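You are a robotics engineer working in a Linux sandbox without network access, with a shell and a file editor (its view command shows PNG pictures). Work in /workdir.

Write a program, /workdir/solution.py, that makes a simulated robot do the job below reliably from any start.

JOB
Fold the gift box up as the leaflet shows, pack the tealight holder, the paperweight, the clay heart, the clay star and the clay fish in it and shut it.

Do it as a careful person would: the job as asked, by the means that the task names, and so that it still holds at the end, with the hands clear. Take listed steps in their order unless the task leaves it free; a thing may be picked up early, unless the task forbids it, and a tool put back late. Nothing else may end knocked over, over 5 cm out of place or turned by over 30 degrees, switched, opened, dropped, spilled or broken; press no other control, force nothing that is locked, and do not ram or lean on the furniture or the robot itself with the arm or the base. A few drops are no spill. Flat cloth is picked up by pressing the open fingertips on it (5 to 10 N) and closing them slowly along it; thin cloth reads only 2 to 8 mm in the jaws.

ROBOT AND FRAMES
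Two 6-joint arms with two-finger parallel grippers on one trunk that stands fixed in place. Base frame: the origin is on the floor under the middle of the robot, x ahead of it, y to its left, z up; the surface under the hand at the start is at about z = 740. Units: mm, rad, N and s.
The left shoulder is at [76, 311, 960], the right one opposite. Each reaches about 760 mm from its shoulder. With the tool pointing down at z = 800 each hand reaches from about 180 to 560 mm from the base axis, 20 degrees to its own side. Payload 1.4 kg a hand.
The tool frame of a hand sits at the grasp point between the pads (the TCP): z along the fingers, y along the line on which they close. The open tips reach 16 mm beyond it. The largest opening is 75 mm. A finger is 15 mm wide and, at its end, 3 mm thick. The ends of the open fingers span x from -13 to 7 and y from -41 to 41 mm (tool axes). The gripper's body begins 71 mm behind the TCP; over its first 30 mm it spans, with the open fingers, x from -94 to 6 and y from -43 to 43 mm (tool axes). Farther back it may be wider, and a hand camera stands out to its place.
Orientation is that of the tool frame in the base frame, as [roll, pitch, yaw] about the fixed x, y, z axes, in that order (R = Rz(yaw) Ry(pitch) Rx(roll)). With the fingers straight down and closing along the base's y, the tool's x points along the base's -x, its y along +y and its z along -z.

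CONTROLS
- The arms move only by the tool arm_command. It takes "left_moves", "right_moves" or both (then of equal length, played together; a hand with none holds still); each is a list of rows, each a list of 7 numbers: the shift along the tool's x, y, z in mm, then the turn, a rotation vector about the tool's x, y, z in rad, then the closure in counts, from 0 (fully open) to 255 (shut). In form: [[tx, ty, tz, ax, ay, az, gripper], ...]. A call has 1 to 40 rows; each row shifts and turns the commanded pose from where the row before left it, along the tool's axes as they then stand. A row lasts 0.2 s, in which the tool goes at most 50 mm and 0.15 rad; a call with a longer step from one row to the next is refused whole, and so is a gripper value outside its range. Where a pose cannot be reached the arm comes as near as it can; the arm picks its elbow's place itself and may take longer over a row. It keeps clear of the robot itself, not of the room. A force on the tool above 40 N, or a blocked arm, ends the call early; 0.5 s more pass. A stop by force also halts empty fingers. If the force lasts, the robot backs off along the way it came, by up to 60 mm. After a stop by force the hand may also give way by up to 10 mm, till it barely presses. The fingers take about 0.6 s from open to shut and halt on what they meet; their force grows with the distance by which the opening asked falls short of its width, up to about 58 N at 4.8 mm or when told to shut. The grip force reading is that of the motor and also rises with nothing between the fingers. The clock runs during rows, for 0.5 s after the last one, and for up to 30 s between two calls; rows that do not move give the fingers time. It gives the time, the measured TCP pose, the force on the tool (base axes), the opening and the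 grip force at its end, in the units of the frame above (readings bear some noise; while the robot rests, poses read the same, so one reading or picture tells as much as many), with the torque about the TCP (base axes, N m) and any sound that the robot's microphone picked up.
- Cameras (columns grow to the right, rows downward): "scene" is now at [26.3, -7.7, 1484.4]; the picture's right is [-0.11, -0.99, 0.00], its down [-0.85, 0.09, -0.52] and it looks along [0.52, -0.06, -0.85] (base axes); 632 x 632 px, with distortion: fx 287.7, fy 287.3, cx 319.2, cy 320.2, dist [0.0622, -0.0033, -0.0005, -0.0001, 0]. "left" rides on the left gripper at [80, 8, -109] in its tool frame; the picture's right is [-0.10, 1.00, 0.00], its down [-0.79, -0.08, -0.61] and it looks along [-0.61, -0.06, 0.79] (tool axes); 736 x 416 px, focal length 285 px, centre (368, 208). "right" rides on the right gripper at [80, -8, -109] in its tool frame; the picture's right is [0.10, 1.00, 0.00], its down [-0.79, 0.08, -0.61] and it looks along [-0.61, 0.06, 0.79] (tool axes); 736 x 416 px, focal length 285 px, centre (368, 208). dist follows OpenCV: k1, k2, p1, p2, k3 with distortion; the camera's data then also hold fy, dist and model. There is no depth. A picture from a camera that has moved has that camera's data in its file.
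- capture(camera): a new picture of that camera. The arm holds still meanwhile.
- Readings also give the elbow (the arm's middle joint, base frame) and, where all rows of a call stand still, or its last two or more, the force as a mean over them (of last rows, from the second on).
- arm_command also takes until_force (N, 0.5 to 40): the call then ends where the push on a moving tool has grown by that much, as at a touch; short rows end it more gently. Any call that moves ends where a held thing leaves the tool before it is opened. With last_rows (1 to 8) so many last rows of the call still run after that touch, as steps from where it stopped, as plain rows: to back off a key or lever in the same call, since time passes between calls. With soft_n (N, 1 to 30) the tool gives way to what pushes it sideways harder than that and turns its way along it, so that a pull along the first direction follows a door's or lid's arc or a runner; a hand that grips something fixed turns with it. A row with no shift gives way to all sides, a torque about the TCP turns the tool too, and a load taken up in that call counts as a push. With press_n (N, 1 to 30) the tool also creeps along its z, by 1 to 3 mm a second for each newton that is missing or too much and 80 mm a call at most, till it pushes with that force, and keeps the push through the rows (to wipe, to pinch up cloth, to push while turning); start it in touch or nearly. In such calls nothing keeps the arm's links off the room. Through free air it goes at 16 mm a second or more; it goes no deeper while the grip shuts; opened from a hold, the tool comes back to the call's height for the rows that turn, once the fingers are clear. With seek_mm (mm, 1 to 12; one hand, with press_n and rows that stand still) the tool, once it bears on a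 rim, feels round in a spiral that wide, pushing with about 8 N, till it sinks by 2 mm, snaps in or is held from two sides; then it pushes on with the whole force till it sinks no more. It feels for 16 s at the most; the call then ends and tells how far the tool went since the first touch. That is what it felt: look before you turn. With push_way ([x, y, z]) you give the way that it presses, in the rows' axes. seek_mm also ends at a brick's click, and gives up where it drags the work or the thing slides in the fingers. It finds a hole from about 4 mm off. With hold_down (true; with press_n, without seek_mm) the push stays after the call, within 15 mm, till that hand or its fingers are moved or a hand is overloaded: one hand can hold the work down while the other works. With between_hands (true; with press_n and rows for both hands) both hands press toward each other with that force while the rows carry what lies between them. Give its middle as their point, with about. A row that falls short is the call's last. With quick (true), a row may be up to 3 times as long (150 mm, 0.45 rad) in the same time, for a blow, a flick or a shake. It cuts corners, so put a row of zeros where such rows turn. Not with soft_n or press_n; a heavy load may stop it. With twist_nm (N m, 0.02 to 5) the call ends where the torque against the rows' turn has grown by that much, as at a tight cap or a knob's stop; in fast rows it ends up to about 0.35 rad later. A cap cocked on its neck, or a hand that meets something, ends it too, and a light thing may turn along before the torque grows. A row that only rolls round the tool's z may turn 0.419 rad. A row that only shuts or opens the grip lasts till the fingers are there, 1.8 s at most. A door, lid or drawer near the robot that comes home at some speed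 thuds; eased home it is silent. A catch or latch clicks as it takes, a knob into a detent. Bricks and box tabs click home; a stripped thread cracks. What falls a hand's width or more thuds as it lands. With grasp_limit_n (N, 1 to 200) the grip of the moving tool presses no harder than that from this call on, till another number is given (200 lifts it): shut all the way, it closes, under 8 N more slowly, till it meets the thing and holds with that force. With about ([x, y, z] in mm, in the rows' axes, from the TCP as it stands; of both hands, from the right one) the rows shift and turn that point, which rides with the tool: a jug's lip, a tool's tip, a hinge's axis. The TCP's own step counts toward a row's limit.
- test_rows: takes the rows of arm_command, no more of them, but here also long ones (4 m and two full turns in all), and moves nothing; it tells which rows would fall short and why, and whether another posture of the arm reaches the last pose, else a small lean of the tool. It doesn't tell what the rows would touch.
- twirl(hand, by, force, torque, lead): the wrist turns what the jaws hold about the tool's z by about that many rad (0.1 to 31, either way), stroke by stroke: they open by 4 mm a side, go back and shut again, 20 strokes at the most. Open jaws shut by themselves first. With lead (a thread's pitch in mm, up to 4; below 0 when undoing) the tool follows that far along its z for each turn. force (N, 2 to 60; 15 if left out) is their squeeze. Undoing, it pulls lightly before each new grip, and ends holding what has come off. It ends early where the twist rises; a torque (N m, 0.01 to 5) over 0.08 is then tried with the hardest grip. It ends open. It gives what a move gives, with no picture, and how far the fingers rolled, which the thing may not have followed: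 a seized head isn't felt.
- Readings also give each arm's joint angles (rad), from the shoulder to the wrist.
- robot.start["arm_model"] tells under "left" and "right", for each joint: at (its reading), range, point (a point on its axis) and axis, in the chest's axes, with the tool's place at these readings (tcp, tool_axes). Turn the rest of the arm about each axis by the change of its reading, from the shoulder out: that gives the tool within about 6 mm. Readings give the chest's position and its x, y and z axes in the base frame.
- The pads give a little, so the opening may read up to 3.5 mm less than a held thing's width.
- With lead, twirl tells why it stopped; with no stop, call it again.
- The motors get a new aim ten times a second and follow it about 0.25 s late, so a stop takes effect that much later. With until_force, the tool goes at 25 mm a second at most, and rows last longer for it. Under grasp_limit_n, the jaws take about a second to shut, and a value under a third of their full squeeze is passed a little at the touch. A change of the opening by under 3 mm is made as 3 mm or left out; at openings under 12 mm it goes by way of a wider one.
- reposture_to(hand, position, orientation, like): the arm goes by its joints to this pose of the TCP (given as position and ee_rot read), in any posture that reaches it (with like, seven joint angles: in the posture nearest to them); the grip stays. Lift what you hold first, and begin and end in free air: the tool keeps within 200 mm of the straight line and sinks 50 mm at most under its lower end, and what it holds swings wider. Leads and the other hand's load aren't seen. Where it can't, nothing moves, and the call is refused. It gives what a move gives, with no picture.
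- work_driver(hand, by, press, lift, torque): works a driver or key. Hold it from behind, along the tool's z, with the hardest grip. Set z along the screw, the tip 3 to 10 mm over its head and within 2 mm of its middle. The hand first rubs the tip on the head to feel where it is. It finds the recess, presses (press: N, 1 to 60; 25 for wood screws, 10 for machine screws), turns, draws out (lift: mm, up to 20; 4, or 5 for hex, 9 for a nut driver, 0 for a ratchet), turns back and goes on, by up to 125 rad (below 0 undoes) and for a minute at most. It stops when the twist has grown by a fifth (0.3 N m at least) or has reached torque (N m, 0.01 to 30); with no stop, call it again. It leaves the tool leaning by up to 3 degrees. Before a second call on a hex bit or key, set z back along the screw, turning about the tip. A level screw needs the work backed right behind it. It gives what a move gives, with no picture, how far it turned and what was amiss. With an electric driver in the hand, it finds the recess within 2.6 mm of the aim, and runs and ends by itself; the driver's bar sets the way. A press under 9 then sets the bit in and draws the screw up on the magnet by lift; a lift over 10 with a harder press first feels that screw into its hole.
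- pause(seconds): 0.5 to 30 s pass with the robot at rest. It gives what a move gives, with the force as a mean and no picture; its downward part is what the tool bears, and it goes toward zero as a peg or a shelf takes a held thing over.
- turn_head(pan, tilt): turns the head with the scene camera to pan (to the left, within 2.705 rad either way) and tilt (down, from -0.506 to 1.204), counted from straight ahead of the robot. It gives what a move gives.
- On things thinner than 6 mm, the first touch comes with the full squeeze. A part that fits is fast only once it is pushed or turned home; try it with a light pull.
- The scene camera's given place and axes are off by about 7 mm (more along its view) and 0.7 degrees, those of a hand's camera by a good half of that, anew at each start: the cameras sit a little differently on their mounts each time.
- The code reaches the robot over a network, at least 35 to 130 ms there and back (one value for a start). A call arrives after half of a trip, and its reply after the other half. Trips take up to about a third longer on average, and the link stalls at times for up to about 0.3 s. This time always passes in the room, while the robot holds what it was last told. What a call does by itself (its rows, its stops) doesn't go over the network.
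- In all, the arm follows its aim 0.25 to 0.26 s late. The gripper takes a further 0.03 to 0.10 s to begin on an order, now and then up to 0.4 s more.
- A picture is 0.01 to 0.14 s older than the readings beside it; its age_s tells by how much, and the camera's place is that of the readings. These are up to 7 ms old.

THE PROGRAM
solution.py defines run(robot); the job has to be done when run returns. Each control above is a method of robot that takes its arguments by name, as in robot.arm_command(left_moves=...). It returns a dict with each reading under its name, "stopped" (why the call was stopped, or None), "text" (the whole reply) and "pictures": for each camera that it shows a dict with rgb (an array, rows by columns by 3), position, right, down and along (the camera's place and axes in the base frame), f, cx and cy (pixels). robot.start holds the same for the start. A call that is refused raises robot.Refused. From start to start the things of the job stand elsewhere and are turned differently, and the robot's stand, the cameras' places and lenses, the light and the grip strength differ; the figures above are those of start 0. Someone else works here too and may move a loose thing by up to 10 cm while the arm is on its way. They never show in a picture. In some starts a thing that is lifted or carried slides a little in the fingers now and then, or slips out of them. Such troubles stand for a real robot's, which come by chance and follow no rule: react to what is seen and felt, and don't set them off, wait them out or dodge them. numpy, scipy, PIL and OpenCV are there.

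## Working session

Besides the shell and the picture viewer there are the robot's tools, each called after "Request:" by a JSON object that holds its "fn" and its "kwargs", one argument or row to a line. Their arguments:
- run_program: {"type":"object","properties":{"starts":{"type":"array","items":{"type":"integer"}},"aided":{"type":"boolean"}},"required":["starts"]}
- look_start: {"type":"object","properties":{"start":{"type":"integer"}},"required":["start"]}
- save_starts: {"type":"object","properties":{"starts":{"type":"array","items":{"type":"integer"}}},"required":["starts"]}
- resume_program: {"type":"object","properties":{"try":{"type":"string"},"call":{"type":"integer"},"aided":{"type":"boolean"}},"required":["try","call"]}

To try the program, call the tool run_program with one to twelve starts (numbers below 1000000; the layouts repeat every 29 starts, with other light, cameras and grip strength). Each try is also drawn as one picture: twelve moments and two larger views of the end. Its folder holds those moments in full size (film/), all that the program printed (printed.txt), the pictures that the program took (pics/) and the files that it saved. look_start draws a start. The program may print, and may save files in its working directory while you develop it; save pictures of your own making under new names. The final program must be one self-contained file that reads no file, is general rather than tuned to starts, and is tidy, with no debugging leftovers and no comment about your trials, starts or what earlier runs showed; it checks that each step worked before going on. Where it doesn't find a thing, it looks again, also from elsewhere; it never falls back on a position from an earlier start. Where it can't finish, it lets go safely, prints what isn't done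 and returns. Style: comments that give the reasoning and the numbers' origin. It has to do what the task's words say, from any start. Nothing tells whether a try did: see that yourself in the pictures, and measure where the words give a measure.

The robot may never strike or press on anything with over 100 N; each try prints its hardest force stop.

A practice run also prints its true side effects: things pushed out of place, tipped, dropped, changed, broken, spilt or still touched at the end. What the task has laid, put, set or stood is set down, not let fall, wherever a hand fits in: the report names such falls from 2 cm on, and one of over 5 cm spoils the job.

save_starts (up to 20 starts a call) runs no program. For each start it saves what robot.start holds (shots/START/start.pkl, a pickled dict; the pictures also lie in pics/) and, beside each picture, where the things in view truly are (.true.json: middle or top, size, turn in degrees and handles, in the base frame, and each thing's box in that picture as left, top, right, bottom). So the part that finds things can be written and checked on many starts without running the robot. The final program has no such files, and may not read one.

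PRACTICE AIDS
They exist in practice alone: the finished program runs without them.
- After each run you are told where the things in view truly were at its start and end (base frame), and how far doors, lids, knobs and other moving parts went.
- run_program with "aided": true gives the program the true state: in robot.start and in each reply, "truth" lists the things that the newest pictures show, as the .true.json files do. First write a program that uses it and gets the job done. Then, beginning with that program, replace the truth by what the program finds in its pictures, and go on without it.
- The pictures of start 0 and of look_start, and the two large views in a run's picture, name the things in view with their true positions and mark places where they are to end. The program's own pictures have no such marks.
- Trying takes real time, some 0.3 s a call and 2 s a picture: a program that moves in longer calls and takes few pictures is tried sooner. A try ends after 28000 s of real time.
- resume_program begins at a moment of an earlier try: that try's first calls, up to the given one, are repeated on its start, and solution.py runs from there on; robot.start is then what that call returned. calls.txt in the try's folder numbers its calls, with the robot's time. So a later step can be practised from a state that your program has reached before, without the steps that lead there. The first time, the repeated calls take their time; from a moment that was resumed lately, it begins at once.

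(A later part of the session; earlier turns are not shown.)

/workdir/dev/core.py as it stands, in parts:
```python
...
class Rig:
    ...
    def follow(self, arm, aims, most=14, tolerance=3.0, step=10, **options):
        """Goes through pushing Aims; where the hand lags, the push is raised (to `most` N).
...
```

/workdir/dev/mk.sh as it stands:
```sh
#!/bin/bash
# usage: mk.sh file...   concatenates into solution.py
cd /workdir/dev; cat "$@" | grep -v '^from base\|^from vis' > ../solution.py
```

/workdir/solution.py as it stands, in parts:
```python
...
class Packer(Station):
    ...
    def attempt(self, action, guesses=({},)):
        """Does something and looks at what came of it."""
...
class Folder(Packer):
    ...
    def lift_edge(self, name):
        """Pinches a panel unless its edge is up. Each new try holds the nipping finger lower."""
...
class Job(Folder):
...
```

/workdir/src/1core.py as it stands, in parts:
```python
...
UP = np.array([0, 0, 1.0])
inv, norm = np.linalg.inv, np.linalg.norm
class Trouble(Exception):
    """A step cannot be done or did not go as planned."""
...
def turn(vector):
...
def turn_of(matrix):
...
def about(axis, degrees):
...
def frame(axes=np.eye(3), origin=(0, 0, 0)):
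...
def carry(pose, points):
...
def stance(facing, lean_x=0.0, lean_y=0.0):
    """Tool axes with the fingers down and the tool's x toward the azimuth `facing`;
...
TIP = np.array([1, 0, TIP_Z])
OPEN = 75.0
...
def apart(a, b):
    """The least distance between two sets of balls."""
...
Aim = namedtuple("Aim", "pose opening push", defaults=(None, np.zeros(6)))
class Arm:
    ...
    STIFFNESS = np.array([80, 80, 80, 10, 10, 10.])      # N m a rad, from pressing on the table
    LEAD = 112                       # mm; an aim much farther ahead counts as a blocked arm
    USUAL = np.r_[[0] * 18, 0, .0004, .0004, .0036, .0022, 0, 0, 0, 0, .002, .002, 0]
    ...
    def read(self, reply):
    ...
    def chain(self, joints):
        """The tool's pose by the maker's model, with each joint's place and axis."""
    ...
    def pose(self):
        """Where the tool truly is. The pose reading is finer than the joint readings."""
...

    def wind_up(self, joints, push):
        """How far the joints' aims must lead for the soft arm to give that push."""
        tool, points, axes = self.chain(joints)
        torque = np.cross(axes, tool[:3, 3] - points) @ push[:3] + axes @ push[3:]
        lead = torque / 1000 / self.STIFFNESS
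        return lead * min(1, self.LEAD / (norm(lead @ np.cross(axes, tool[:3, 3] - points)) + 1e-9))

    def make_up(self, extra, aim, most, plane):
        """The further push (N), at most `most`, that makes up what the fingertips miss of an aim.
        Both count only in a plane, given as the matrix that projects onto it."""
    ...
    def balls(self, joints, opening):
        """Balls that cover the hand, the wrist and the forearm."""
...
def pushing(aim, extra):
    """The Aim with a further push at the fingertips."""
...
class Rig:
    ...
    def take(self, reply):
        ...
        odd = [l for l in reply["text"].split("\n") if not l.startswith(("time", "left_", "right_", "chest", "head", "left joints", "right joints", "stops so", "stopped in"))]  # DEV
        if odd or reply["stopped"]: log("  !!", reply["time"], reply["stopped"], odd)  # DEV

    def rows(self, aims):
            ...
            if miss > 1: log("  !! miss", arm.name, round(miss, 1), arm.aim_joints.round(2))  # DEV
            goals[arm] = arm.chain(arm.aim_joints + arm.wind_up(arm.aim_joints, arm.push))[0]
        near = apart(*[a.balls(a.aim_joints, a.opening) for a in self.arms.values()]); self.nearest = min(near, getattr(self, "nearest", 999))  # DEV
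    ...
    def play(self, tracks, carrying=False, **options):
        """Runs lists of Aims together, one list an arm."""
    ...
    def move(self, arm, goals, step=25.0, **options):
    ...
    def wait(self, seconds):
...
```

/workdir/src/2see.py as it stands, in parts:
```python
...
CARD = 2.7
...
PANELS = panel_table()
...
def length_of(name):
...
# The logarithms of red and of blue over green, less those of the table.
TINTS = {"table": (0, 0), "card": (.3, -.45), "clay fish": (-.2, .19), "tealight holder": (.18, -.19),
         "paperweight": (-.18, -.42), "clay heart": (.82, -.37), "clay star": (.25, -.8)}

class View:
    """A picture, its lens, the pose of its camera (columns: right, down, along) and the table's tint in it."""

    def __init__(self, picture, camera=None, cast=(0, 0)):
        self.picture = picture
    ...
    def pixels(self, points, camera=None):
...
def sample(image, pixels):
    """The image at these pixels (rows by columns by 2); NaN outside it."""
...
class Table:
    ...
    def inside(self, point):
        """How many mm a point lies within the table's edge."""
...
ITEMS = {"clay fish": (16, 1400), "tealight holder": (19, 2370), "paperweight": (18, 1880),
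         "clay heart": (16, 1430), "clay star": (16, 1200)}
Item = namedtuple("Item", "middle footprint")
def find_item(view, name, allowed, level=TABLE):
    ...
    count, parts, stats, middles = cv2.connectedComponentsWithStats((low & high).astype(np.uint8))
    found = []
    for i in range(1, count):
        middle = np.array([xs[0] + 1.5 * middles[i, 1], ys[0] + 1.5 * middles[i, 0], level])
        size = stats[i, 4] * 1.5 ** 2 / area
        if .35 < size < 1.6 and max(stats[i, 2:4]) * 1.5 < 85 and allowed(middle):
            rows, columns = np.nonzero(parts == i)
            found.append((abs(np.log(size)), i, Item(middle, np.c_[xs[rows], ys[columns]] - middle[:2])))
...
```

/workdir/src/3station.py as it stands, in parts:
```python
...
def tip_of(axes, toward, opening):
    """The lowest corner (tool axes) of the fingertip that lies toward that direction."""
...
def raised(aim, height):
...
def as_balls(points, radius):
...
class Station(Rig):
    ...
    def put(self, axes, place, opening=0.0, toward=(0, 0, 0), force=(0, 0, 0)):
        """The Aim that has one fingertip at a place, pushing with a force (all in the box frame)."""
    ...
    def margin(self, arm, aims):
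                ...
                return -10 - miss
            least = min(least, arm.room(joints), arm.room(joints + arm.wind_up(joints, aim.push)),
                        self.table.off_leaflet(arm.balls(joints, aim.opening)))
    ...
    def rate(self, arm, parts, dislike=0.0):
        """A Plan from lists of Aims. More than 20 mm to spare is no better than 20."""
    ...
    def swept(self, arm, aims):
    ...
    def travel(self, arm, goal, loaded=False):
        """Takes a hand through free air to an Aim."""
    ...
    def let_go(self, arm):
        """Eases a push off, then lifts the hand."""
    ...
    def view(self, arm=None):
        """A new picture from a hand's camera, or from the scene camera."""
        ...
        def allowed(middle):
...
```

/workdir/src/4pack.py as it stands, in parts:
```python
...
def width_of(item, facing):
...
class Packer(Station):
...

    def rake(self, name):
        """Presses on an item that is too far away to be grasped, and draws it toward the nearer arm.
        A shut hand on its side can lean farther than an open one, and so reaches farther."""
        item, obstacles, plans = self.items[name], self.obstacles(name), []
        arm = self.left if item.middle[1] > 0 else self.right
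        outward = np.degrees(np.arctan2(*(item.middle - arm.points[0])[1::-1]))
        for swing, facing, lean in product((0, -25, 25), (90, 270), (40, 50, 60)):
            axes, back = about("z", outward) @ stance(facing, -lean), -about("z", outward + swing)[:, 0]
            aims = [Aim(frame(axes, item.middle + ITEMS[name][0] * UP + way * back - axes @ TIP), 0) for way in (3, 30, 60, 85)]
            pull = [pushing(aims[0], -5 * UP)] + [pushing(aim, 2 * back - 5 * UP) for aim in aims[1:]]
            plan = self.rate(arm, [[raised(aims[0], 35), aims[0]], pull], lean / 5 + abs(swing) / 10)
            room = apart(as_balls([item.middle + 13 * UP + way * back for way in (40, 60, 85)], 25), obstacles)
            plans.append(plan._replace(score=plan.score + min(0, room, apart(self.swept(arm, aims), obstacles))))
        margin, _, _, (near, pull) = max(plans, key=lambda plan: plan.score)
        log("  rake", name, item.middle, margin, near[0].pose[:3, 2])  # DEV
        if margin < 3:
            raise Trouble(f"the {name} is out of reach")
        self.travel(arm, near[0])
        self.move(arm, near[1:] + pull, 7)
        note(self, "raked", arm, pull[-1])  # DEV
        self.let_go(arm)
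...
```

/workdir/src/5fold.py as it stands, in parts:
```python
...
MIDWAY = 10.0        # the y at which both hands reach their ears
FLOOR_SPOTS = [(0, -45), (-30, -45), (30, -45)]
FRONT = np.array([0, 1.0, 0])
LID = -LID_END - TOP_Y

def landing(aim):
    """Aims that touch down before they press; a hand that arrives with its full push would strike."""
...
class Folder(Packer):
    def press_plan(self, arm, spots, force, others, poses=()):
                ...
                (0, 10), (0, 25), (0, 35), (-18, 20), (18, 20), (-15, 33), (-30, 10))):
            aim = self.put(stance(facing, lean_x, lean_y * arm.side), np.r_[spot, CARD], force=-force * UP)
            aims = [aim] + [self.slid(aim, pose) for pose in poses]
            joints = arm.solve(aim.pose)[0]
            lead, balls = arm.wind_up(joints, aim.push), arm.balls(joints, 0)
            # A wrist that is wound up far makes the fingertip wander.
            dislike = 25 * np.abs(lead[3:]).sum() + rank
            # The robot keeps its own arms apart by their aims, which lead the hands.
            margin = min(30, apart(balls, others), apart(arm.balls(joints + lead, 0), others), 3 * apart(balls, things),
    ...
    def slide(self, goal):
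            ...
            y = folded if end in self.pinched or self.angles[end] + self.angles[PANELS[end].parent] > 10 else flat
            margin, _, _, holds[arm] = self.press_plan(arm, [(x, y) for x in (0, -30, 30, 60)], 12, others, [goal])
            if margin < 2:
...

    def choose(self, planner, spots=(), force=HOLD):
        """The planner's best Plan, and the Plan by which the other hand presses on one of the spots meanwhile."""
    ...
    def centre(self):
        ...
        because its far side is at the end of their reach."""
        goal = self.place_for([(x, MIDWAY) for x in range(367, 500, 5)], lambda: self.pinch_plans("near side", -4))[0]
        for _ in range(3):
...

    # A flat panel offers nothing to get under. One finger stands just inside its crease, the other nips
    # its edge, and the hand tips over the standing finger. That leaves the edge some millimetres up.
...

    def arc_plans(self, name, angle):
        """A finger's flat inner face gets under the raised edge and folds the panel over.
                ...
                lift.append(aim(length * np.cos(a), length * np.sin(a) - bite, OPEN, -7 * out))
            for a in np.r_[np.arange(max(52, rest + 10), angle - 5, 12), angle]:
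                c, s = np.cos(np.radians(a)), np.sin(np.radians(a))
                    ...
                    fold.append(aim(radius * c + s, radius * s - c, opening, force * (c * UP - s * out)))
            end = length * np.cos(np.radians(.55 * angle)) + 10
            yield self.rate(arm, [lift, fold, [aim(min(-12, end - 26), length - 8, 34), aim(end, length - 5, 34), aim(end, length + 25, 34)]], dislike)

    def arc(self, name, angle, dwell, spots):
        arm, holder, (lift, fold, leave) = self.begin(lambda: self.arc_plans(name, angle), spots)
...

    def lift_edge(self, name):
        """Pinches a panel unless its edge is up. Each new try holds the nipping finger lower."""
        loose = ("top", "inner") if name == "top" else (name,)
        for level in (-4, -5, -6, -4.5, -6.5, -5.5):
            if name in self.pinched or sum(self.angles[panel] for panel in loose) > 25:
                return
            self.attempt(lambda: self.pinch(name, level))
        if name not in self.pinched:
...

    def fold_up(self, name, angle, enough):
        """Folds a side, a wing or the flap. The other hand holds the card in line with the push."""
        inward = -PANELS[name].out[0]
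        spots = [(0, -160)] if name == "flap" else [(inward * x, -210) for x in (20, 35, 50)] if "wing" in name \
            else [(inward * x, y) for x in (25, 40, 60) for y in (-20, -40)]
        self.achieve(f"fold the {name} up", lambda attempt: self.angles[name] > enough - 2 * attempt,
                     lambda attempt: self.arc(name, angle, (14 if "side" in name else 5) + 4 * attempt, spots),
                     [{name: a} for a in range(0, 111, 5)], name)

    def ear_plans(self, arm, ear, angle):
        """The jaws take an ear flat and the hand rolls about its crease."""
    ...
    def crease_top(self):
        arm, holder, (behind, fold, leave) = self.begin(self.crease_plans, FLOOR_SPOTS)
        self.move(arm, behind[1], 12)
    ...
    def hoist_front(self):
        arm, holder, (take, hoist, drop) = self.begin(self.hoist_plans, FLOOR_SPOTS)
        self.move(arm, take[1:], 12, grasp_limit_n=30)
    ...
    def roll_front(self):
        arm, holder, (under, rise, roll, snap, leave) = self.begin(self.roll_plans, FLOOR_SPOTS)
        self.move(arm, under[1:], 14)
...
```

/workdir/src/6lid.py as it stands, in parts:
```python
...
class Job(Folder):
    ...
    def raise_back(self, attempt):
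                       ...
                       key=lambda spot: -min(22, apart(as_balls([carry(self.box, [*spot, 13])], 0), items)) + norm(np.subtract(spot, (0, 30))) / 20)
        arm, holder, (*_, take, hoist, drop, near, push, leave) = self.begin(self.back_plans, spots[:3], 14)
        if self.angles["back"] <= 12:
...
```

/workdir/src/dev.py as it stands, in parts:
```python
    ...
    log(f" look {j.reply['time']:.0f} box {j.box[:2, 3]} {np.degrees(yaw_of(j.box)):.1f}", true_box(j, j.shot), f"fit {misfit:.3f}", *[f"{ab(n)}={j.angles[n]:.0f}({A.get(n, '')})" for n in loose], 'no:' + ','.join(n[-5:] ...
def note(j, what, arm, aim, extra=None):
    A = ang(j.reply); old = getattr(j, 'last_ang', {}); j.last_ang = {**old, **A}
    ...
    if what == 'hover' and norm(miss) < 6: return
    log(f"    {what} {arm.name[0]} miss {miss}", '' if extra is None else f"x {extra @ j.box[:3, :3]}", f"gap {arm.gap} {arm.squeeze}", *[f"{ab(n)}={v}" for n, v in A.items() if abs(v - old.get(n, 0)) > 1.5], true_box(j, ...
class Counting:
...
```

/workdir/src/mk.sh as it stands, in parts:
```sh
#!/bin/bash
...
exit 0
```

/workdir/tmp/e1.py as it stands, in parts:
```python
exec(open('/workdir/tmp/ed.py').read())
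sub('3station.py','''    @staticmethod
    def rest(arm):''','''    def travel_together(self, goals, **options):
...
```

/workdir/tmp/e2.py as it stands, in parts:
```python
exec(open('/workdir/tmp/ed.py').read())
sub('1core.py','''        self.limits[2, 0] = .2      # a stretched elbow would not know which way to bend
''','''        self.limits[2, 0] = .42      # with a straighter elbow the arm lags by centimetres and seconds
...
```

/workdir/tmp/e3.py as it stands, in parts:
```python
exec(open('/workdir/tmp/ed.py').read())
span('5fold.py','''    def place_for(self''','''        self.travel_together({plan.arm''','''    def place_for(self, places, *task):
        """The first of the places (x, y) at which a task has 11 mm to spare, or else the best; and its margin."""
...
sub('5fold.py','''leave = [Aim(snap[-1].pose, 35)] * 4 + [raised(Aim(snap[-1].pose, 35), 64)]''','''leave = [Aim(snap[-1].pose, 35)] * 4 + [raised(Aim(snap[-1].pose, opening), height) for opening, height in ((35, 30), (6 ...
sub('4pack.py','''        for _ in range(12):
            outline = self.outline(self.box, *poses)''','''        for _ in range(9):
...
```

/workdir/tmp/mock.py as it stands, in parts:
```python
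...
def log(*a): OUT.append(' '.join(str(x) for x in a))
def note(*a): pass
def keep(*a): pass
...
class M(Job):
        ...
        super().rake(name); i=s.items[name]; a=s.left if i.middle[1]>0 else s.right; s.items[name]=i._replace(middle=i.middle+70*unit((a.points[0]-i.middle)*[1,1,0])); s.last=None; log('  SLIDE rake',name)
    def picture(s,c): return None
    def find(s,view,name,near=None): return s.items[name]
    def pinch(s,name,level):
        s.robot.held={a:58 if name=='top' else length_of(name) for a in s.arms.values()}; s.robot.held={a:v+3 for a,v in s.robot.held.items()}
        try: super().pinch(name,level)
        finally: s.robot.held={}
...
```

```bash
cd /workdir && python - <<'EOF'
import cv2,numpy as np
T=[]
for k in (17,18,27,19,20,5004):
    im=cv2.imread(f'shots/{k}/pics/000_scene.png')[150:420,90:560].copy(); cv2.putText(im,str(k),(4,20),0,.7,(0,255,255),2); T.append(im)
cv2.imwrite('tmp/m.png',np.vstack([np.hstack(T[:3]),np.hstack(T[3:])]))
EOF
```

```text
(no output)
```

View /workdir/tmp/m.png

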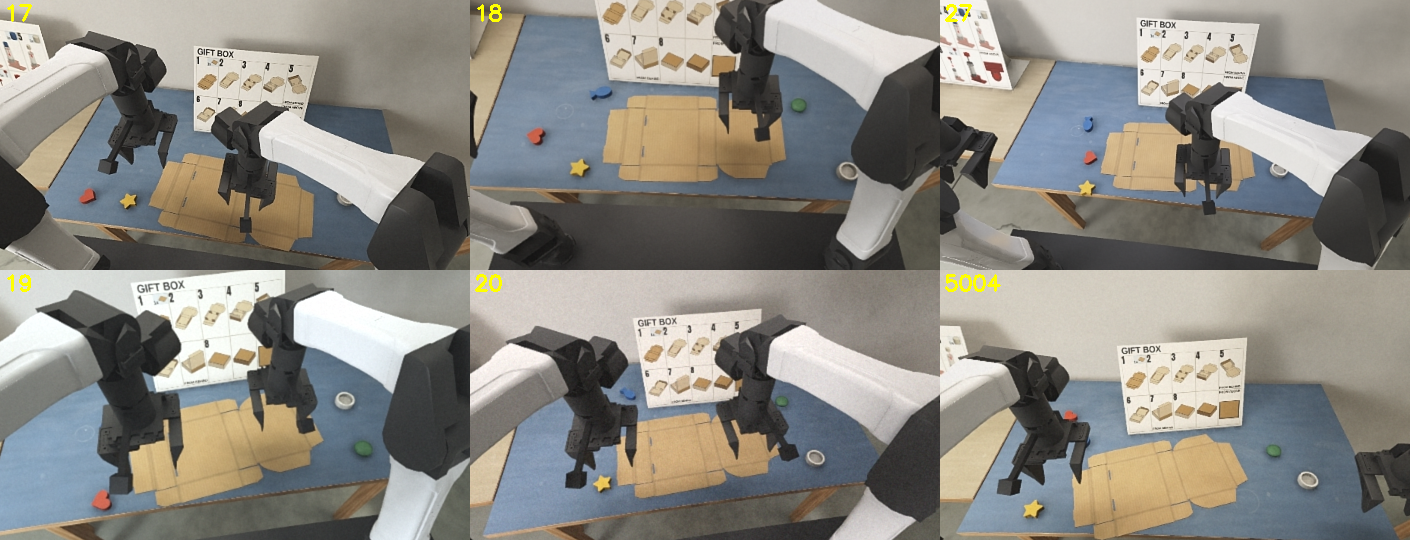

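```bash
cd /workdir && cat > tmp/e.py <<'EOF'
exec(open('/workdir/tmp/ed.py').read())
span('2see.py','TINTS = {','\n\n\nclass View','''TINTS = {"table": (0, 0), "card": (.3, -.44), "clay fish": (-.2, .19), "tealight holder": (.16, -.17),
         "paperweight": (-.19, -.43), "clay heart": (.82, -.35), "clay star": (.27, -.83)}''')
sub('2see.py','''        if .35 < size < 1.6 and max(stats[i, 2:4]) * 1.5 < 85 and allowed(middle):
''','''        # A gleam on the robot may have an item's colour, but no table or card around it.
        if .35 < size < 1.6 and max(stats[i, 2:4]) * 1.5 < 85 and allowed(middle) \\
                and np.nan_to_num(sample(ground, view.pixels(middle + ring)[None])).mean() > .25:
''')
sub('2see.py','''    found = []
    for i in range(1, count):''','''    ring = np.array([42 * about("z", degrees)[:, 0] for degrees in range(0, 360, 10)])
    found, ground = [], (view.table | view.card).astype(np.float32)
    for i in range(1, count):''')
# ---- lead
sub('1core.py','LEAD = 112  ','LEAD = 104  ')
span('1core.py','    def wind_up(','    def make_up','''    def wind_up(self, joints, push):
        """How far the joints' aims must lead for the soft arm to give that push, or the share of it that it may."""
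        tool, points, axes = self.chain(joints)
        levers = np.cross(axes, tool[:3, 3] - points)
        lead = (levers @ push[:3] + axes @ push[3:]) / 1000 / self.STIFFNESS
        share = self.LEAD / max(self.LEAD, norm(lead @ levers))
        return lead * share, share

''')
sub('1core.py','arm.wind_up(arm.aim_joints, arm.push))[0]','arm.wind_up(arm.aim_joints, arm.push)[0])[0]')
sub('3station.py','arm.wind_up(joints, aim.push)),','arm.wind_up(joints, aim.push)[0]),')
sub('1core.py','''        if odd or reply["stopped"]:''','''        for a in self.arms.values():  # DEV
            if norm((a.command - a.reading)[:3, 3]) > 111 and not reply["stopped"]: log("  lead", a.name, round(norm((a.command - a.reading)[:3, 3])), round(norm(turn_of(inv(a.command) @ a.reading)), 2))  # DEV
        if odd or reply["stopped"]:''')
# ---- holder
sub('5fold.py','''FLOOR_SPOTS = [(0, -45), (-30, -45), (30, -45)]
''','')
sub('5fold.py','''def landing(aim):''','''def hold_for(name):
    """Where (best first) and with what force the other hand holds the card while a panel is pushed inward:
    in line with that push, lest the box spin, and a little against it."""
    out = PANELS[name].out
    spots = [(-out[0] * x, -195) for x in (20, 35, 50)] if "wing" in name \\
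        else [(-out[0] * x, y) for x in (25, 40, 60) for y in (-20, -40)] if "side" in name \\
        else [(x, -160 if name == "flap" else -45) for x in (0, -30, 30)]
    return spots, HOLD * (.22 * out - UP)


def landing(aim):''')
sub('5fold.py','force=-force * UP)','force=force)')
sub('5fold.py','''            lead, balls = arm.wind_up(joints, aim.push), arm.balls(joints, 0)
            # A wrist that is wound up far makes the fingertip wander.
            dislike = 25 * np.abs(lead[3:]).sum() + rank
''','''            (lead, share), balls = arm.wind_up(joints, aim.push), arm.balls(joints, 0)
            # A wrist that is wound up far makes the fingertip wander, and takes from the push.
            dislike = 25 * np.abs(lead[3:]).sum() + 30 * (1 - share) + rank
''')
sub('5fold.py','for x in (0, -30, 30, 60)], 12, others','for x in (0, -30, 30, 60)], -12 * UP, others')
sub('5fold.py','def choose(self, planner, spots=(), force=HOLD):','def choose(self, planner, spots=(), force=-HOLD * UP):')
sub('5fold.py','self.begin(self.crease_plans, FLOOR_SPOTS)','self.begin(self.crease_plans, *hold_for("top"))')
sub('5fold.py','self.begin(self.hoist_plans, FLOOR_SPOTS)','self.begin(self.hoist_plans, *hold_for("top"))')
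sub('5fold.py','self.begin(self.roll_plans, FLOOR_SPOTS)','self.begin(self.roll_plans, *hold_for("top"))')
sub('6lid.py','spots[:3], 14)','spots[:3], -14 * UP)')
sub('5fold.py','lambda: self.pinch_plans("near side", -4))[0]','lambda: self.pinch_plans("near side"))[0]')
# ---- pinch
span('5fold.py','    # A flat panel offers nothing','    def arc_plans','''    # A flat panel offers nothing to get under. One fingertip slides along the table up to its edge, the other
    # comes down inside its crease, and the hand nips and tips over that one. This leaves the edge some mm up.

    def pinch_plans(self, name, dip=7):
        """`dip` is how many degrees the hand first tips toward the nipping finger; the card's thickness makes 3."""
        hinge, out = PANELS[name].hinge * [1, 1, 0], PANELS[name].out
        spindle, inset = np.cross(out, UP), 9
        # The wall top and the inner wall are pinched together, at the tab; they share the bend, so they tip farther.
        nip, top = (58 + inset, 26) if name == "top" else (length_of(name) + inset, 20)
        if "side" in name:
            arm, stances = self.left, [(along, stance(90, 0, lean), (abs(lean) + along / 4) / 4) for lean, along in (
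                (0, 0), (0, 45), (10, 45), (20, 0), (20, 45), (-15, 45), (-25, 45))]
        elif "wing" in name:
            arm, stances = self.right, [(0, stance(270, 0, lean), abs(lean + 10) / 4) for lean in (-10, 0, -20, 15)]
        else:
            arm = self.left if name == "top" else self.right
            stances = [(-46 * (name == "top"), stance(180, lean), abs(lean) / 4) for lean in (0, -12, 12)]
        for along, axes, dislike in stances:
            anchor = hinge + along * np.abs(spindle) - inset * out + CARD * UP

            def aim(tilt, press, push, opening=nip, off=0):
                """The arm pushes inward, as the standing finger alone would not hold against the nip."""
                tipped = turn(np.radians(tilt) * spindle) @ axes
                if tilt < -3:
                    return self.put(tipped, anchor + (nip + off) * out - CARD * UP, nip, out, -press * UP - push * out)
                return self.put(tipped, anchor, nip, -out, -press * UP - push * out)._replace(opening=opening)

            plan = self.rate(arm, [
                [raised(aim(-dip, 0, 0, off=9), 14), aim(-dip, 0, 0, off=9), aim(-dip, 2, 0, off=9), aim(-dip, 2, 3), aim(-dip, 2, 8)],
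                [aim(-2, 6, 8), aim(1, 15, 8)] + [aim(2, 15, 8, nip - 14)] * 5,
                [aim(tilt, 15, 8, nip - 14) for tilt in np.arange(3, top + 1, 1.5)],
                [aim(top, 15, 3, nip - 14), aim(top, 12, 0, OPEN), aim(top, 12, 0, OPEN), aim(top / 2, 4, 0, OPEN)]], dislike)
            # The standing finger needs the table under it.
            yield plan._replace(margin=min(plan.margin, self.table.inside(carry(self.box, anchor)) - 5))

    def pinch(self, name, dip):
        arm, holder, (meet, nip, tip, leave) = self.begin(lambda: self.pinch_plans(name, dip), *hold_for(name))
        self.move(arm, meet[1:], 5)
        note(self, "met", arm, meet[-1], tilt=True)  # DEV
        self.move(arm, nip[:2], 6)
        note(self, "stood", arm, nip[1], tilt=True)  # DEV
        self.play({arm: nip[2:]}, grasp_limit_n=9)
        note(self, "nip", arm, nip[-1], tilt=True)  # DEV
        self.play({arm: tip})
        note(self, "tipped", arm, tip[-1], tilt=True)  # DEV
        self.wait(4)
        note(self, "waited", arm, tip[-1], tilt=True)  # DEV
        held = arm.gap > tip[-1].opening + 3
        self.move(arm, leave, 9)
        self.let_go(arm)
        self.let_go(holder)
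        if not held:
            raise Trouble(f"the edge of the {name} slipped out of the pinch")
        self.pinched.add(name)

''')
sub('5fold.py','''        """Pinches a panel unless its edge is up. Each new try holds the nipping finger lower."""''','''        """Pinches a panel unless its edge is up."""''')
sub('5fold.py','for level in (-4, -5, -6, -4.5, -6.5, -5.5):','for dip in (7, 9, 5, 7, 9, 5):')
sub('5fold.py','self.pinch(name, level))','self.pinch(name, dip))')
sub('dev.py','def note(j, what, arm, aim, extra=None):','def note(j, what, arm, aim, extra=None, tilt=False):')
sub('dev.py','''f"gap {arm.gap} {arm.squeeze}",''','''f"gap {arm.gap} {arm.squeeze}", f"tilt {np.degrees(turn_of(aim.pose[:3, :3] @ arm.pose[:3, :3].T)) @ j.box[:3, :3]}" if tilt else '',''')
# ---- arcs
span('5fold.py','            for a in np.r_[np.arange(max(52, rest + 10)','            end = length * np.cos','''            for a in np.arange(angle, max(44, rest), -3)[::-1]:
                c, s = np.cos(np.radians(a)), np.sin(np.radians(a))
                force, opening = np.interp(a, [50, 90, 150], [6, 5.5, 7]), np.interp(a, [40, 80], [OPEN, 34])
                if a < 90:
                    fold.append(aim(length * c + s, length * s - 14, opening, force * (.5 * c * UP - out)))
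                else:
                    fold.append(aim(radius * c + s, radius * s - c, opening, force * (c * UP - s * out)))
''')
span('5fold.py','    def arc(self','    def lift_edge','''    def follow(self, arm, holder, aims, out):
        """Pushes a panel through close-set Aims. The aim keeps a little ahead of where the fingertip has got to,
        and the push grows or eases by how it keeps up. An aim far ahead would draw it down toward the crease."""
        def tip(pose, opening):
            return carry(pose, tip_of(pose[:3, :3], out, opening))

        across, held = np.outer(out, out) + np.outer(UP, UP), carry(holder.pose, TIP)
        tips, at, gain, aside, stuck = np.array([tip(aim.pose, aim.opening) for aim in aims]), 0, 1.0, np.zeros(3), 0
        while at < len(aims) - 2 and stuck < 6:
            ahead = min(at + 4, len(aims) - 1)
            # The holding finger tells how far the box has slid.
            slid = (carry(holder.pose, TIP) - held) @ out * out
            aim = Aim(frame(origin=slid) @ aims[ahead].pose, aims[ahead].opening, gain * aims[at + 1].push)
            self.move(arm, pushing(aim, aside), 8)
            misses = (tips + slid - tip(arm.pose, arm.gap)) @ across
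            now = norm(misses, axis=1).argmin()
            log(f"    follow {len(aims) - 1 - now} gain {gain:.2f} miss {misses[now] @ self.box[:3, :3]} slid {slid @ out:.1f}", changes(self))  # DEV
            gain = np.clip(gain + .05 * (ahead - now - 1), .5, 1.7)
            aside = np.clip(aside + .12 * misses[now], -2.5, 2.5)
            at, stuck = max(at, now), 0 if now > at else stuck + 1

    def arc(self, name, angle, dwell):
        arm, holder, (lift, fold, leave) = self.begin(lambda: self.arc_plans(name, angle), *hold_for(name))
        self.pinched.discard(name)
        self.move(arm, lift[1:], 10)
        self.follow(arm, holder, fold, self.box[:3, :3] @ PANELS[name].out)
        self.wait(dwell)
        note(self, "dwelt", arm, fold[-1])  # DEV
        self.move(arm, leave, 14)
        self.let_go(holder)

''')
span('5fold.py','    def fold_up(','    def ear_plans','''    def fold_up(self, name, angle, enough):
        """Folds a side, a wing or the flap. A crease sets further the longer it is held."""
        self.achieve(f"fold the {name} up", lambda attempt: self.angles[name] > enough - 2 * attempt,
                     lambda attempt: self.arc(name, angle, (14 if "side" in name else 5) + 4 * attempt),
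                     [{name: a} for a in range(0, 111, 5)], name)

''')
sub('dev.py','def note(','''def changes(j):
    A = ang(j.reply); old = getattr(j, 'last_ang', {}); j.last_ang = {**old, **A}
    return ' '.join(f"{ab(n)}={v}" for n, v in A.items() if abs(v - old.get(n, 0)) > 1.5)
def note(''')
# ---- rake
span('4pack.py','    def rake(','        margin, _, _, (near, pull)','''    def rake(self, name):
        """Hooks an item that is too far away to be grasped by its far upper edge, and draws it toward the arm.
        A shut hand on its side can lean farther than an open one, and so reaches farther."""
        item, obstacles, plans = self.items[name], self.obstacles(name), []
        arm = self.left if item.middle[1] > 0 else self.right
        outward = np.degrees(np.arctan2(*(item.middle - arm.points[0])[1::-1]))
        for swing, facing, lean, past in product((0, -20, 20), (90, 270), (50, 56, 62), (15, 9)):
            axes, back = about("z", outward + swing) @ stance(facing, -lean), -about("z", outward + swing)[:, 0]
            hook = item.middle + (width_of(item, outward + swing + 90)[0] - past) * back + (ITEMS[name][0] - 7) * UP
            aims = [Aim(frame(axes, hook + way * back - axes @ TIP), 0) for way in (0, 30, 60, 95)]
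            pull = [pushing(aims[0], -1.5 * UP)] + [pushing(aim, 2 * back - 1.5 * UP) for aim in aims[1:]]
            plan = self.rate(arm, [[raised(aims[0], 40), aims[0]], pull], lean / 5 + abs(swing) / 5 - past / 2)
            room = apart(as_balls([item.middle + 13 * UP + way * back for way in (40, 60, 85)], 25), obstacles)
            plans.append(plan._replace(score=plan.score + min(0, room, apart(self.swept(arm, aims), obstacles))))
''')
sub('4pack.py','''        self.travel(arm, near[0])
        self.move(arm, near[1:] + pull, 7)''','''        self.travel(arm, near[0])
        # The stretched arm is slow to arrive.
        self.move(arm, near[:1] * 8 + near[1:] * 5 + pull, 7)''')
EOF
python tmp/e.py; grep -n "FLOOR_SPOTS\|level" src/5fold.py src/6lid.py | head; python - <<'EOF'
exec(open('/workdir/tmp/off.py').read())
it=Item(np.zeros(3),np.array([(x,y) for x in range(-10,31) for y in range(-5,6)],float))
print(width_of(it,90), '<- with outward 0 the far end (30) must be -[0]')
EOF
```

```text
src/5fold.py:367:                # While the card overhangs, a level push leaves the front wall lying.
(np.float64(-31.0), np.float64(11.000000000000002)) <- with outward 0 the far end (30) must be -[0]
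```

```bash
cd /workdir && sed -n '60,100p' tmp/mock.py; cat dev/x2.py; cat tmp/n2.py
```

```text
    def crease_top(s): super().crease_top(); s.angles.update(top=80,inner=12)
    def hoist_front(s): super().hoist_front(); s.angles.update(front=24)
    def roll_front(s): super().roll_front(); s.angles.update(front=89,top=88,inner=91)
    def shut_lid(s,a): super().shut_lid(a)
    def slide(s,goal):
        log('  SLIDE',goal[:2,3]); b=s.box; super().slide(goal)
        for k,i in s.items.items():
            if i.middle[2]>TABLE: s.items[k]=i._replace(middle=carry(goal@inv(b),i.middle))
    def plan_move(s,name,*a):
        s.last=r=super().plan_move(name,*a); s.robot.held={r[0].arm:r[0].parts[1]}; return r
    def shift(s,name,outline,boxed=False):
        try: super().shift(name,outline,boxed)
        finally: s.robot.held={}
        if not s.last: return
        plan,place=s.last; m=place.pose@inv(plan.parts[0].pose); i=s.items[name]
        s.items[name]=Item(carry(m,i.middle),i.footprint@m[:2,:2].T); log('  SHIFT',name,i.middle[:2],'->',s.items[name].middle[:2],'tilt',round(np.degrees(np.arccos(min(1,-place.pose[2,2])))))
RealView=View
def View(p,c=None): return RealView(p,c) if p is not None else None
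def print(*a): log('PRINT',*a)
import builtins
def go(n,verbose,upto=None,skip=()):
    OUT.clear(); f=Fake(pickle.load(open(f'/workdir/shots/{n}/start.pkl','rb'))); j=M(f); f.job=j; j.L=LAY[n]; t0=time.time()
    try:
        for i,(name,step) in list(enumerate(j.steps()))[:upto]:
            if i in skip: continue
            log(f'== {i} {name} t {f.t:.0f} calls {f.n} cpu {time.time()-t0:.0f} near {getattr(j,"nearest",0):.0f}'); j.nearest=999; step()
        res='OK'
    except Trouble as e: res=f'FAIL at {name}: {e}'
    except Exception: res=traceback.format_exc()[-700:]
    builtins.print(n,LAY[n]['box'],LAY[n]['edge'],LAY[n]['leaf'],res,f't {f.t:.0f} cpu {time.time()-t0:.0f}',flush=True)
    for l in OUT:
        if verbose or any(k in l for k in ('SLIDE','TROUBLE','!!','near -')) or 'SHIFT' in l and not l.endswith('tilt 0'): builtins.print('   ',l,flush=True)
    return j
if __name__=='__main__':
    v=sys.argv[1]=='v'
    for n in sys.argv[2:]: go(int(n),v)
def run(robot):
    j = Job(Counting(robot)); load(j, '067_start15', 6)
    for a in j.arms.values(): a.read(robot.start); a.opening = a.gap
    for arm in (j.left, j.right):
      for x in (470, 490, 505, 515, 525, 535):
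        aim = Aim(frame(stance(180 - 90 * arm.side, 0, 30 * arm.side), [x, 25 * arm.side, TABLE + 70]), OPEN)
        if j.margin(arm, [raised(aim, 45), aim]) < 0: continue
        j.travel(arm, raised(aim, 45)); out = [arm.miss(raised(aim, 45))[::2]]
        j.move(arm, aim, 10); out.append(arm.miss(aim)[::2])
        for _ in range(4): j.wait(.5); out.append(arm.miss(aim)[::2])
        log(arm.name, x, arm.aim_joints.round(2) * 10, *[o.round() for o in out])
      j.park()
import sys; Y=float(sys.argv[1]); sys.argv=['x']
exec(open('/workdir/tmp/mock.py').read().replace("if __name__=='__main__':","if 0:"))
f=Fake(pickle.load(open(f'/workdir/shots/18/start.pkl','rb'))); j=M(f); f.job=j; j.L=dict(LAY[18],edge=150,leaf=800); j.survey(); j.items={}
xs=range(340,431,10); builtins.print(' '*12,*[f'{x:>11}' for x in xs])
def row(name,pl,spots=()):
    o=[]
    for x in xs:
        j.box=on_table(x,Y,0); m,P=j.choose(pl,spots); o.append(f"{P[0].arm.name[0]}{P[0].margin:.0f}/{P[0].score:.0f}"+(f"h{P[1].margin:.0f}" if len(P)>1 else ''))
    builtins.print(f'{name:12}',*[f'{v:>11}' for v in o],flush=True)
for n,sx in(('near side',1),('far side',-1)):
    row('p '+n,lambda:j.pinch_plans(n,-4)); row('a '+n,lambda:j.arc_plans(n,150),[(sx*x, y) for x in (25, 40, 60) for y in (-20, -40)]); j.angles[n]=84
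for e in('front','back'):
  for n in('near','far'):
    k=f'{n} {e} ear'; row(k[:12],lambda:j.ear_plans(j.left if e=='front' else j.right,k,148 if e=='front' else 162),[(0, -200), (0, -160)] if e=='front' else [(0, 112), (0, 70)]); j.angles[k]=86
row('p top',lambda:j.pinch_plans('top',-4)); row('prise',j.prise_plans,[(x, 108) for x in (-15, -5, -25)]); j.angles.update(top=32,inner=8)
row('crease',j.crease_plans,FLOOR_SPOTS); j.angles.update(top=80); row('hoist',j.hoist_plans,FLOOR_SPOTS); j.angles.update(front=24); row('roll',j.roll_plans,FLOOR_SPOTS); j.angles.update(front=89,top=88,inner=91)
for n,sx in(('far wing',-1),('near wing',1)):
    row('p '+n,lambda:j.pinch_plans(n,-4)); row('a '+n,lambda:j.arc_plans(n,158),[(sx * x, -210) for x in (20, 35, 50)]); j.angles[n]=94
row('p flap',lambda:j.pinch_plans('flap',-4)); row('a flap',lambda:j.arc_plans('flap',95),[(0,-160)])
```

```bash
cd /workdir && python - <<'EOF'
s=open('tmp/mock.py').read()
s=s.replace("def note(*a): pass","def note(*a,**k): pass\ndef changes(*a): return ''")
s=s.replace("v+3 for a,v","v+8 for a,v").replace("    def picture(s,c): return None","    def picture(s,c): return None\n    def view(s,a=None): return None")
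s=s.replace("""        try: super().pinch(name,level)""","""        s.robot.held={(s.right if 'wing' in name or name=='flap' else s.left):s.robot.held[s.left]}
        try: super().pinch(name,level)""")
open('tmp/mock.py','w').write(s)
s=open('tmp/n2.py').read()
s=s.replace("def row(name,pl,spots=()):","def row(name,pl,*h):").replace("j.choose(pl,spots)","j.choose(pl,*h)")
s=s.replace('''f"h{P[1].margin:.0f}"''','''f"h{P[1].margin:.0f}/{P[1].arm.wind_up(P[1].arm.solve(P[1].parts.pose)[0],P[1].parts.push)[1]*21 if P[1].parts else 0:.0f}"''').replace(':>11',':>14').replace('range(340,431,10)','range(350,431,12)')
s=s.replace("j.pinch_plans(n,-4))","j.pinch_plans(n),*hold_for(n))").replace("j.pinch_plans('top',-4))","j.pinch_plans('top'),*hold_for('top'))").replace("j.pinch_plans('flap',-4))","j.pinch_plans('flap'),*hold_for('flap'))")
s=s.replace("[(sx*x, y) for x in (25, 40, 60) for y in (-20, -40)]","*hold_for(n)").replace("[(sx * x, -210) for x in (20, 35, 50)]","*hold_for(n)").replace("FLOOR_SPOTS","*hold_for('top')").replace("95),[(0,-160)]","95),*hold_for('flap')")
open('tmp/n2.py','w').write(s)
EOF
time python tmp/n2.py 10
```

```text
                        350            362            374            386            398            410            422
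p near side        l-13/-13         l-1/-1   l11/11h21/21   l23/20h16/20   l35/20h12/20    l39/20h6/20    l36/20h3/20
a near side      l5/4h30/21   l17/16h30/21   l22/20h30/21   l34/20h30/21   l38/20h29/21   l40/20h30/19   l42/20h30/18
p far side     l17/12h23/21   l23/12h30/21    l16/9h30/21    l8/-0h30/21       l-38/-46       l-56/-64       l-66/-74
a far side     l33/20h30/21   l29/20h30/21   l24/20h30/21   l26/19h30/21   l21/19h30/21   l24/16h30/21   l18/14h30/21
near front e    l12/9h30/21   l19/17h30/21   l22/18h30/21   l24/18h30/21   l26/18h30/21   l28/18h30/21   l30/18h30/21
far front ea   l39/20h30/21   l36/20h30/21   l32/20h30/21   l28/20h30/21   l24/20h30/21   l18/18h30/21   l12/12h30/21
near back ea    r12/7h30/21   r24/16h30/21   r34/16h30/21   r36/16h30/21   r20/17h30/21   r22/18h30/21   r24/18h30/21
far back ear   r24/20h30/21   r25/20h30/21   r24/20h30/21   r19/19h30/21   r12/12h30/21           r0/0       r-25/-27
p top          l38/20h30/21   l41/20h30/21   l43/20h30/21   l46/20h30/21   l48/20h30/21   l51/20h30/21   l49/20h30/21
prise          l43/20h30/14   l45/20h30/14   l48/20h30/14   l51/20h30/14   l54/20h30/14   l57/20h30/14   l56/20h30/14
crease         l43/20h30/21   l46/20h30/21   l49/20h30/21   l51/20h30/21   l54/20h30/21   l57/20h30/21   l56/20h30/21
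hoist          l30/20h25/21   l28/20h26/21   l25/20h27/21   l22/20h28/21   l19/19h29/21   l45/15h23/21   l42/15h24/21
roll           l44/20h30/21   l46/20h30/21   l49/20h30/21   l48/20h30/21   l45/20h30/21   l42/20h30/21   l39/20h30/21
p far wing     r39/20h30/20   r40/20h30/19   r36/20h30/19   r31/20h28/19   r26/20h26/18   r21/20h21/18   r17/15h21/18
a far wing     r48/20h30/20   r51/20h30/19   r48/20h30/19   r44/20h30/19   r40/20h30/18   r36/20h30/18   r31/20h25/18
p near wing          r-6/-6     r6/6h21/13    r19/17h7/12   r18/18h14/13    r20/20h9/12    r22/20h8/12    r24/20h6/10
a near wing    r15/14h27/12   r18/16h27/12   r20/18h27/12   r20/20h27/12   r22/20h25/12   r24/20h26/10   r26/20h23/10
p flap         r44/20h30/21   r46/20h30/21   r49/20h30/20   r52/20h30/20   r55/20h30/20   r58/20h30/19   r55/20h30/19
a flap         r45/20h30/21   r48/20h30/21   r50/20h30/21   r53/20h30/21   r56/20h30/21   r56/20h30/21   r53/20h28/21
real	1m16.672s
user	1m16.212s
sys	0m0.184s
```

```bash
cd /workdir && cat > tmp/e.py <<'EOF'
exec(open('/workdir/tmp/ed.py').read())
sub('5fold.py','''[(along, stance(90, 0, lean), (abs(lean) + along / 4) / 4) for lean, along in (
                (0, 0), (0, 45), (10, 45), (20, 0), (20, 45), (-15, 45), (-25, 45))]''','''[(along, stance(90, 0, lean), (abs(lean - 10) + along / 4) / 4) for lean, along in (
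                (10, 20), (0, 45), (10, 45), (20, 65), (30, 65), (-15, 45), (-25, 45))]''')
sub('5fold.py','for x in (25, 40, 60) for y in (-20, -40)]','for y in (-25, -55) for x in (25, 45, 65)]')
sub('5fold.py','HOLD * (.22 * out - UP)','HOLD * (.28 * out - UP)')
EOF
python tmp/e.py; sed -e 's/range(350,431,12)/range(362,460,14)/' tmp/n2.py | awk '/^for e in/{exit} {print}' > tmp/n3.py; python tmp/n3.py 10; (python tmp/mock.py q 4 > tmp/m4.txt & python tmp/mock.py q 15 > tmp/m15.txt; wait; cat tmp/m4.txt tmp/m15.txt | cut -c1-200)
```

```text
                        362            376            390            404            418            432            446
p near side          l-3/-4   l11/10h30/21   l25/19h25/21   l39/19h30/18   l47/19h30/17   l47/19h30/17   l43/19h30/17
a near side    l17/16h30/21   l24/20h30/21   l37/20h30/21   l39/20h30/21   l41/20h30/17   l43/20h30/17   l46/20h30/17
p far side     l26/13h30/21   l20/13h30/21   l22/11h30/21    l14/5h30/21       l-13/-22       l-53/-62       l-66/-75
a far side     l29/20h30/21   l23/20h30/21   l25/19h30/21   l18/17h30/21   l20/16h30/21    l11/7h30/21       l-32/-36
4 (480.0, 117.0, 23.0) 322.0 707.0 FAIL at pack the paperweight: the paperweight is not in the box t 964 cpu 101
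      SLIDE [427.  10.]
      SLIDE [403.  10.]
      SLIDE [427.  45.]
    TROUBLE the paperweight is out of reach
    TROUBLE the paperweight is out of reach
    TROUBLE the paperweight is out of reach
    TROUBLE the paperweight is out of reach
    TROUBLE the paperweight is out of reach
    TROUBLE the paperweight is out of reach
15 (484.0, 75.0, -8.0) 279.0 667 OK t 1077 cpu 62
      SLIDE [387.  10.]
      SLIDE rake clay fish
      SHIFT clay fish [698.3 240.5] -> [387. -23.] tilt 48
      SHIFT paperweight [ 643. -338.] -> [437. -32.] tilt 35
      SHIFT clay star [701. 327.] -> [437.  40.] tilt 48
```

```bash
cd /workdir && cat > dev/x3.py <<'EOF'
def _steps(j):
    S = Job.real_steps(j)
    def rakes():
        for n in ITEMS:
            for _ in range(2):
                if n in j.items and min(norm((j.items[n].middle - a.points[0])[:2]) for a in j.arms.values()) > 665:
                    j.attempt(lambda: j.rake(n)); log('  now', n in j.items and j.items[n].middle)
    return S[:7] + S[12:15] + [('top', lambda: j.lift_edge('top')), ('rakes', rakes)]
Job.real_steps = Job.steps; Job.steps = _steps
EOF
EXP=dev/x3.py src/mk.sh && python -c "import ast;ast.parse(open('solution.py').read())"
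```

```text
(no output)
```

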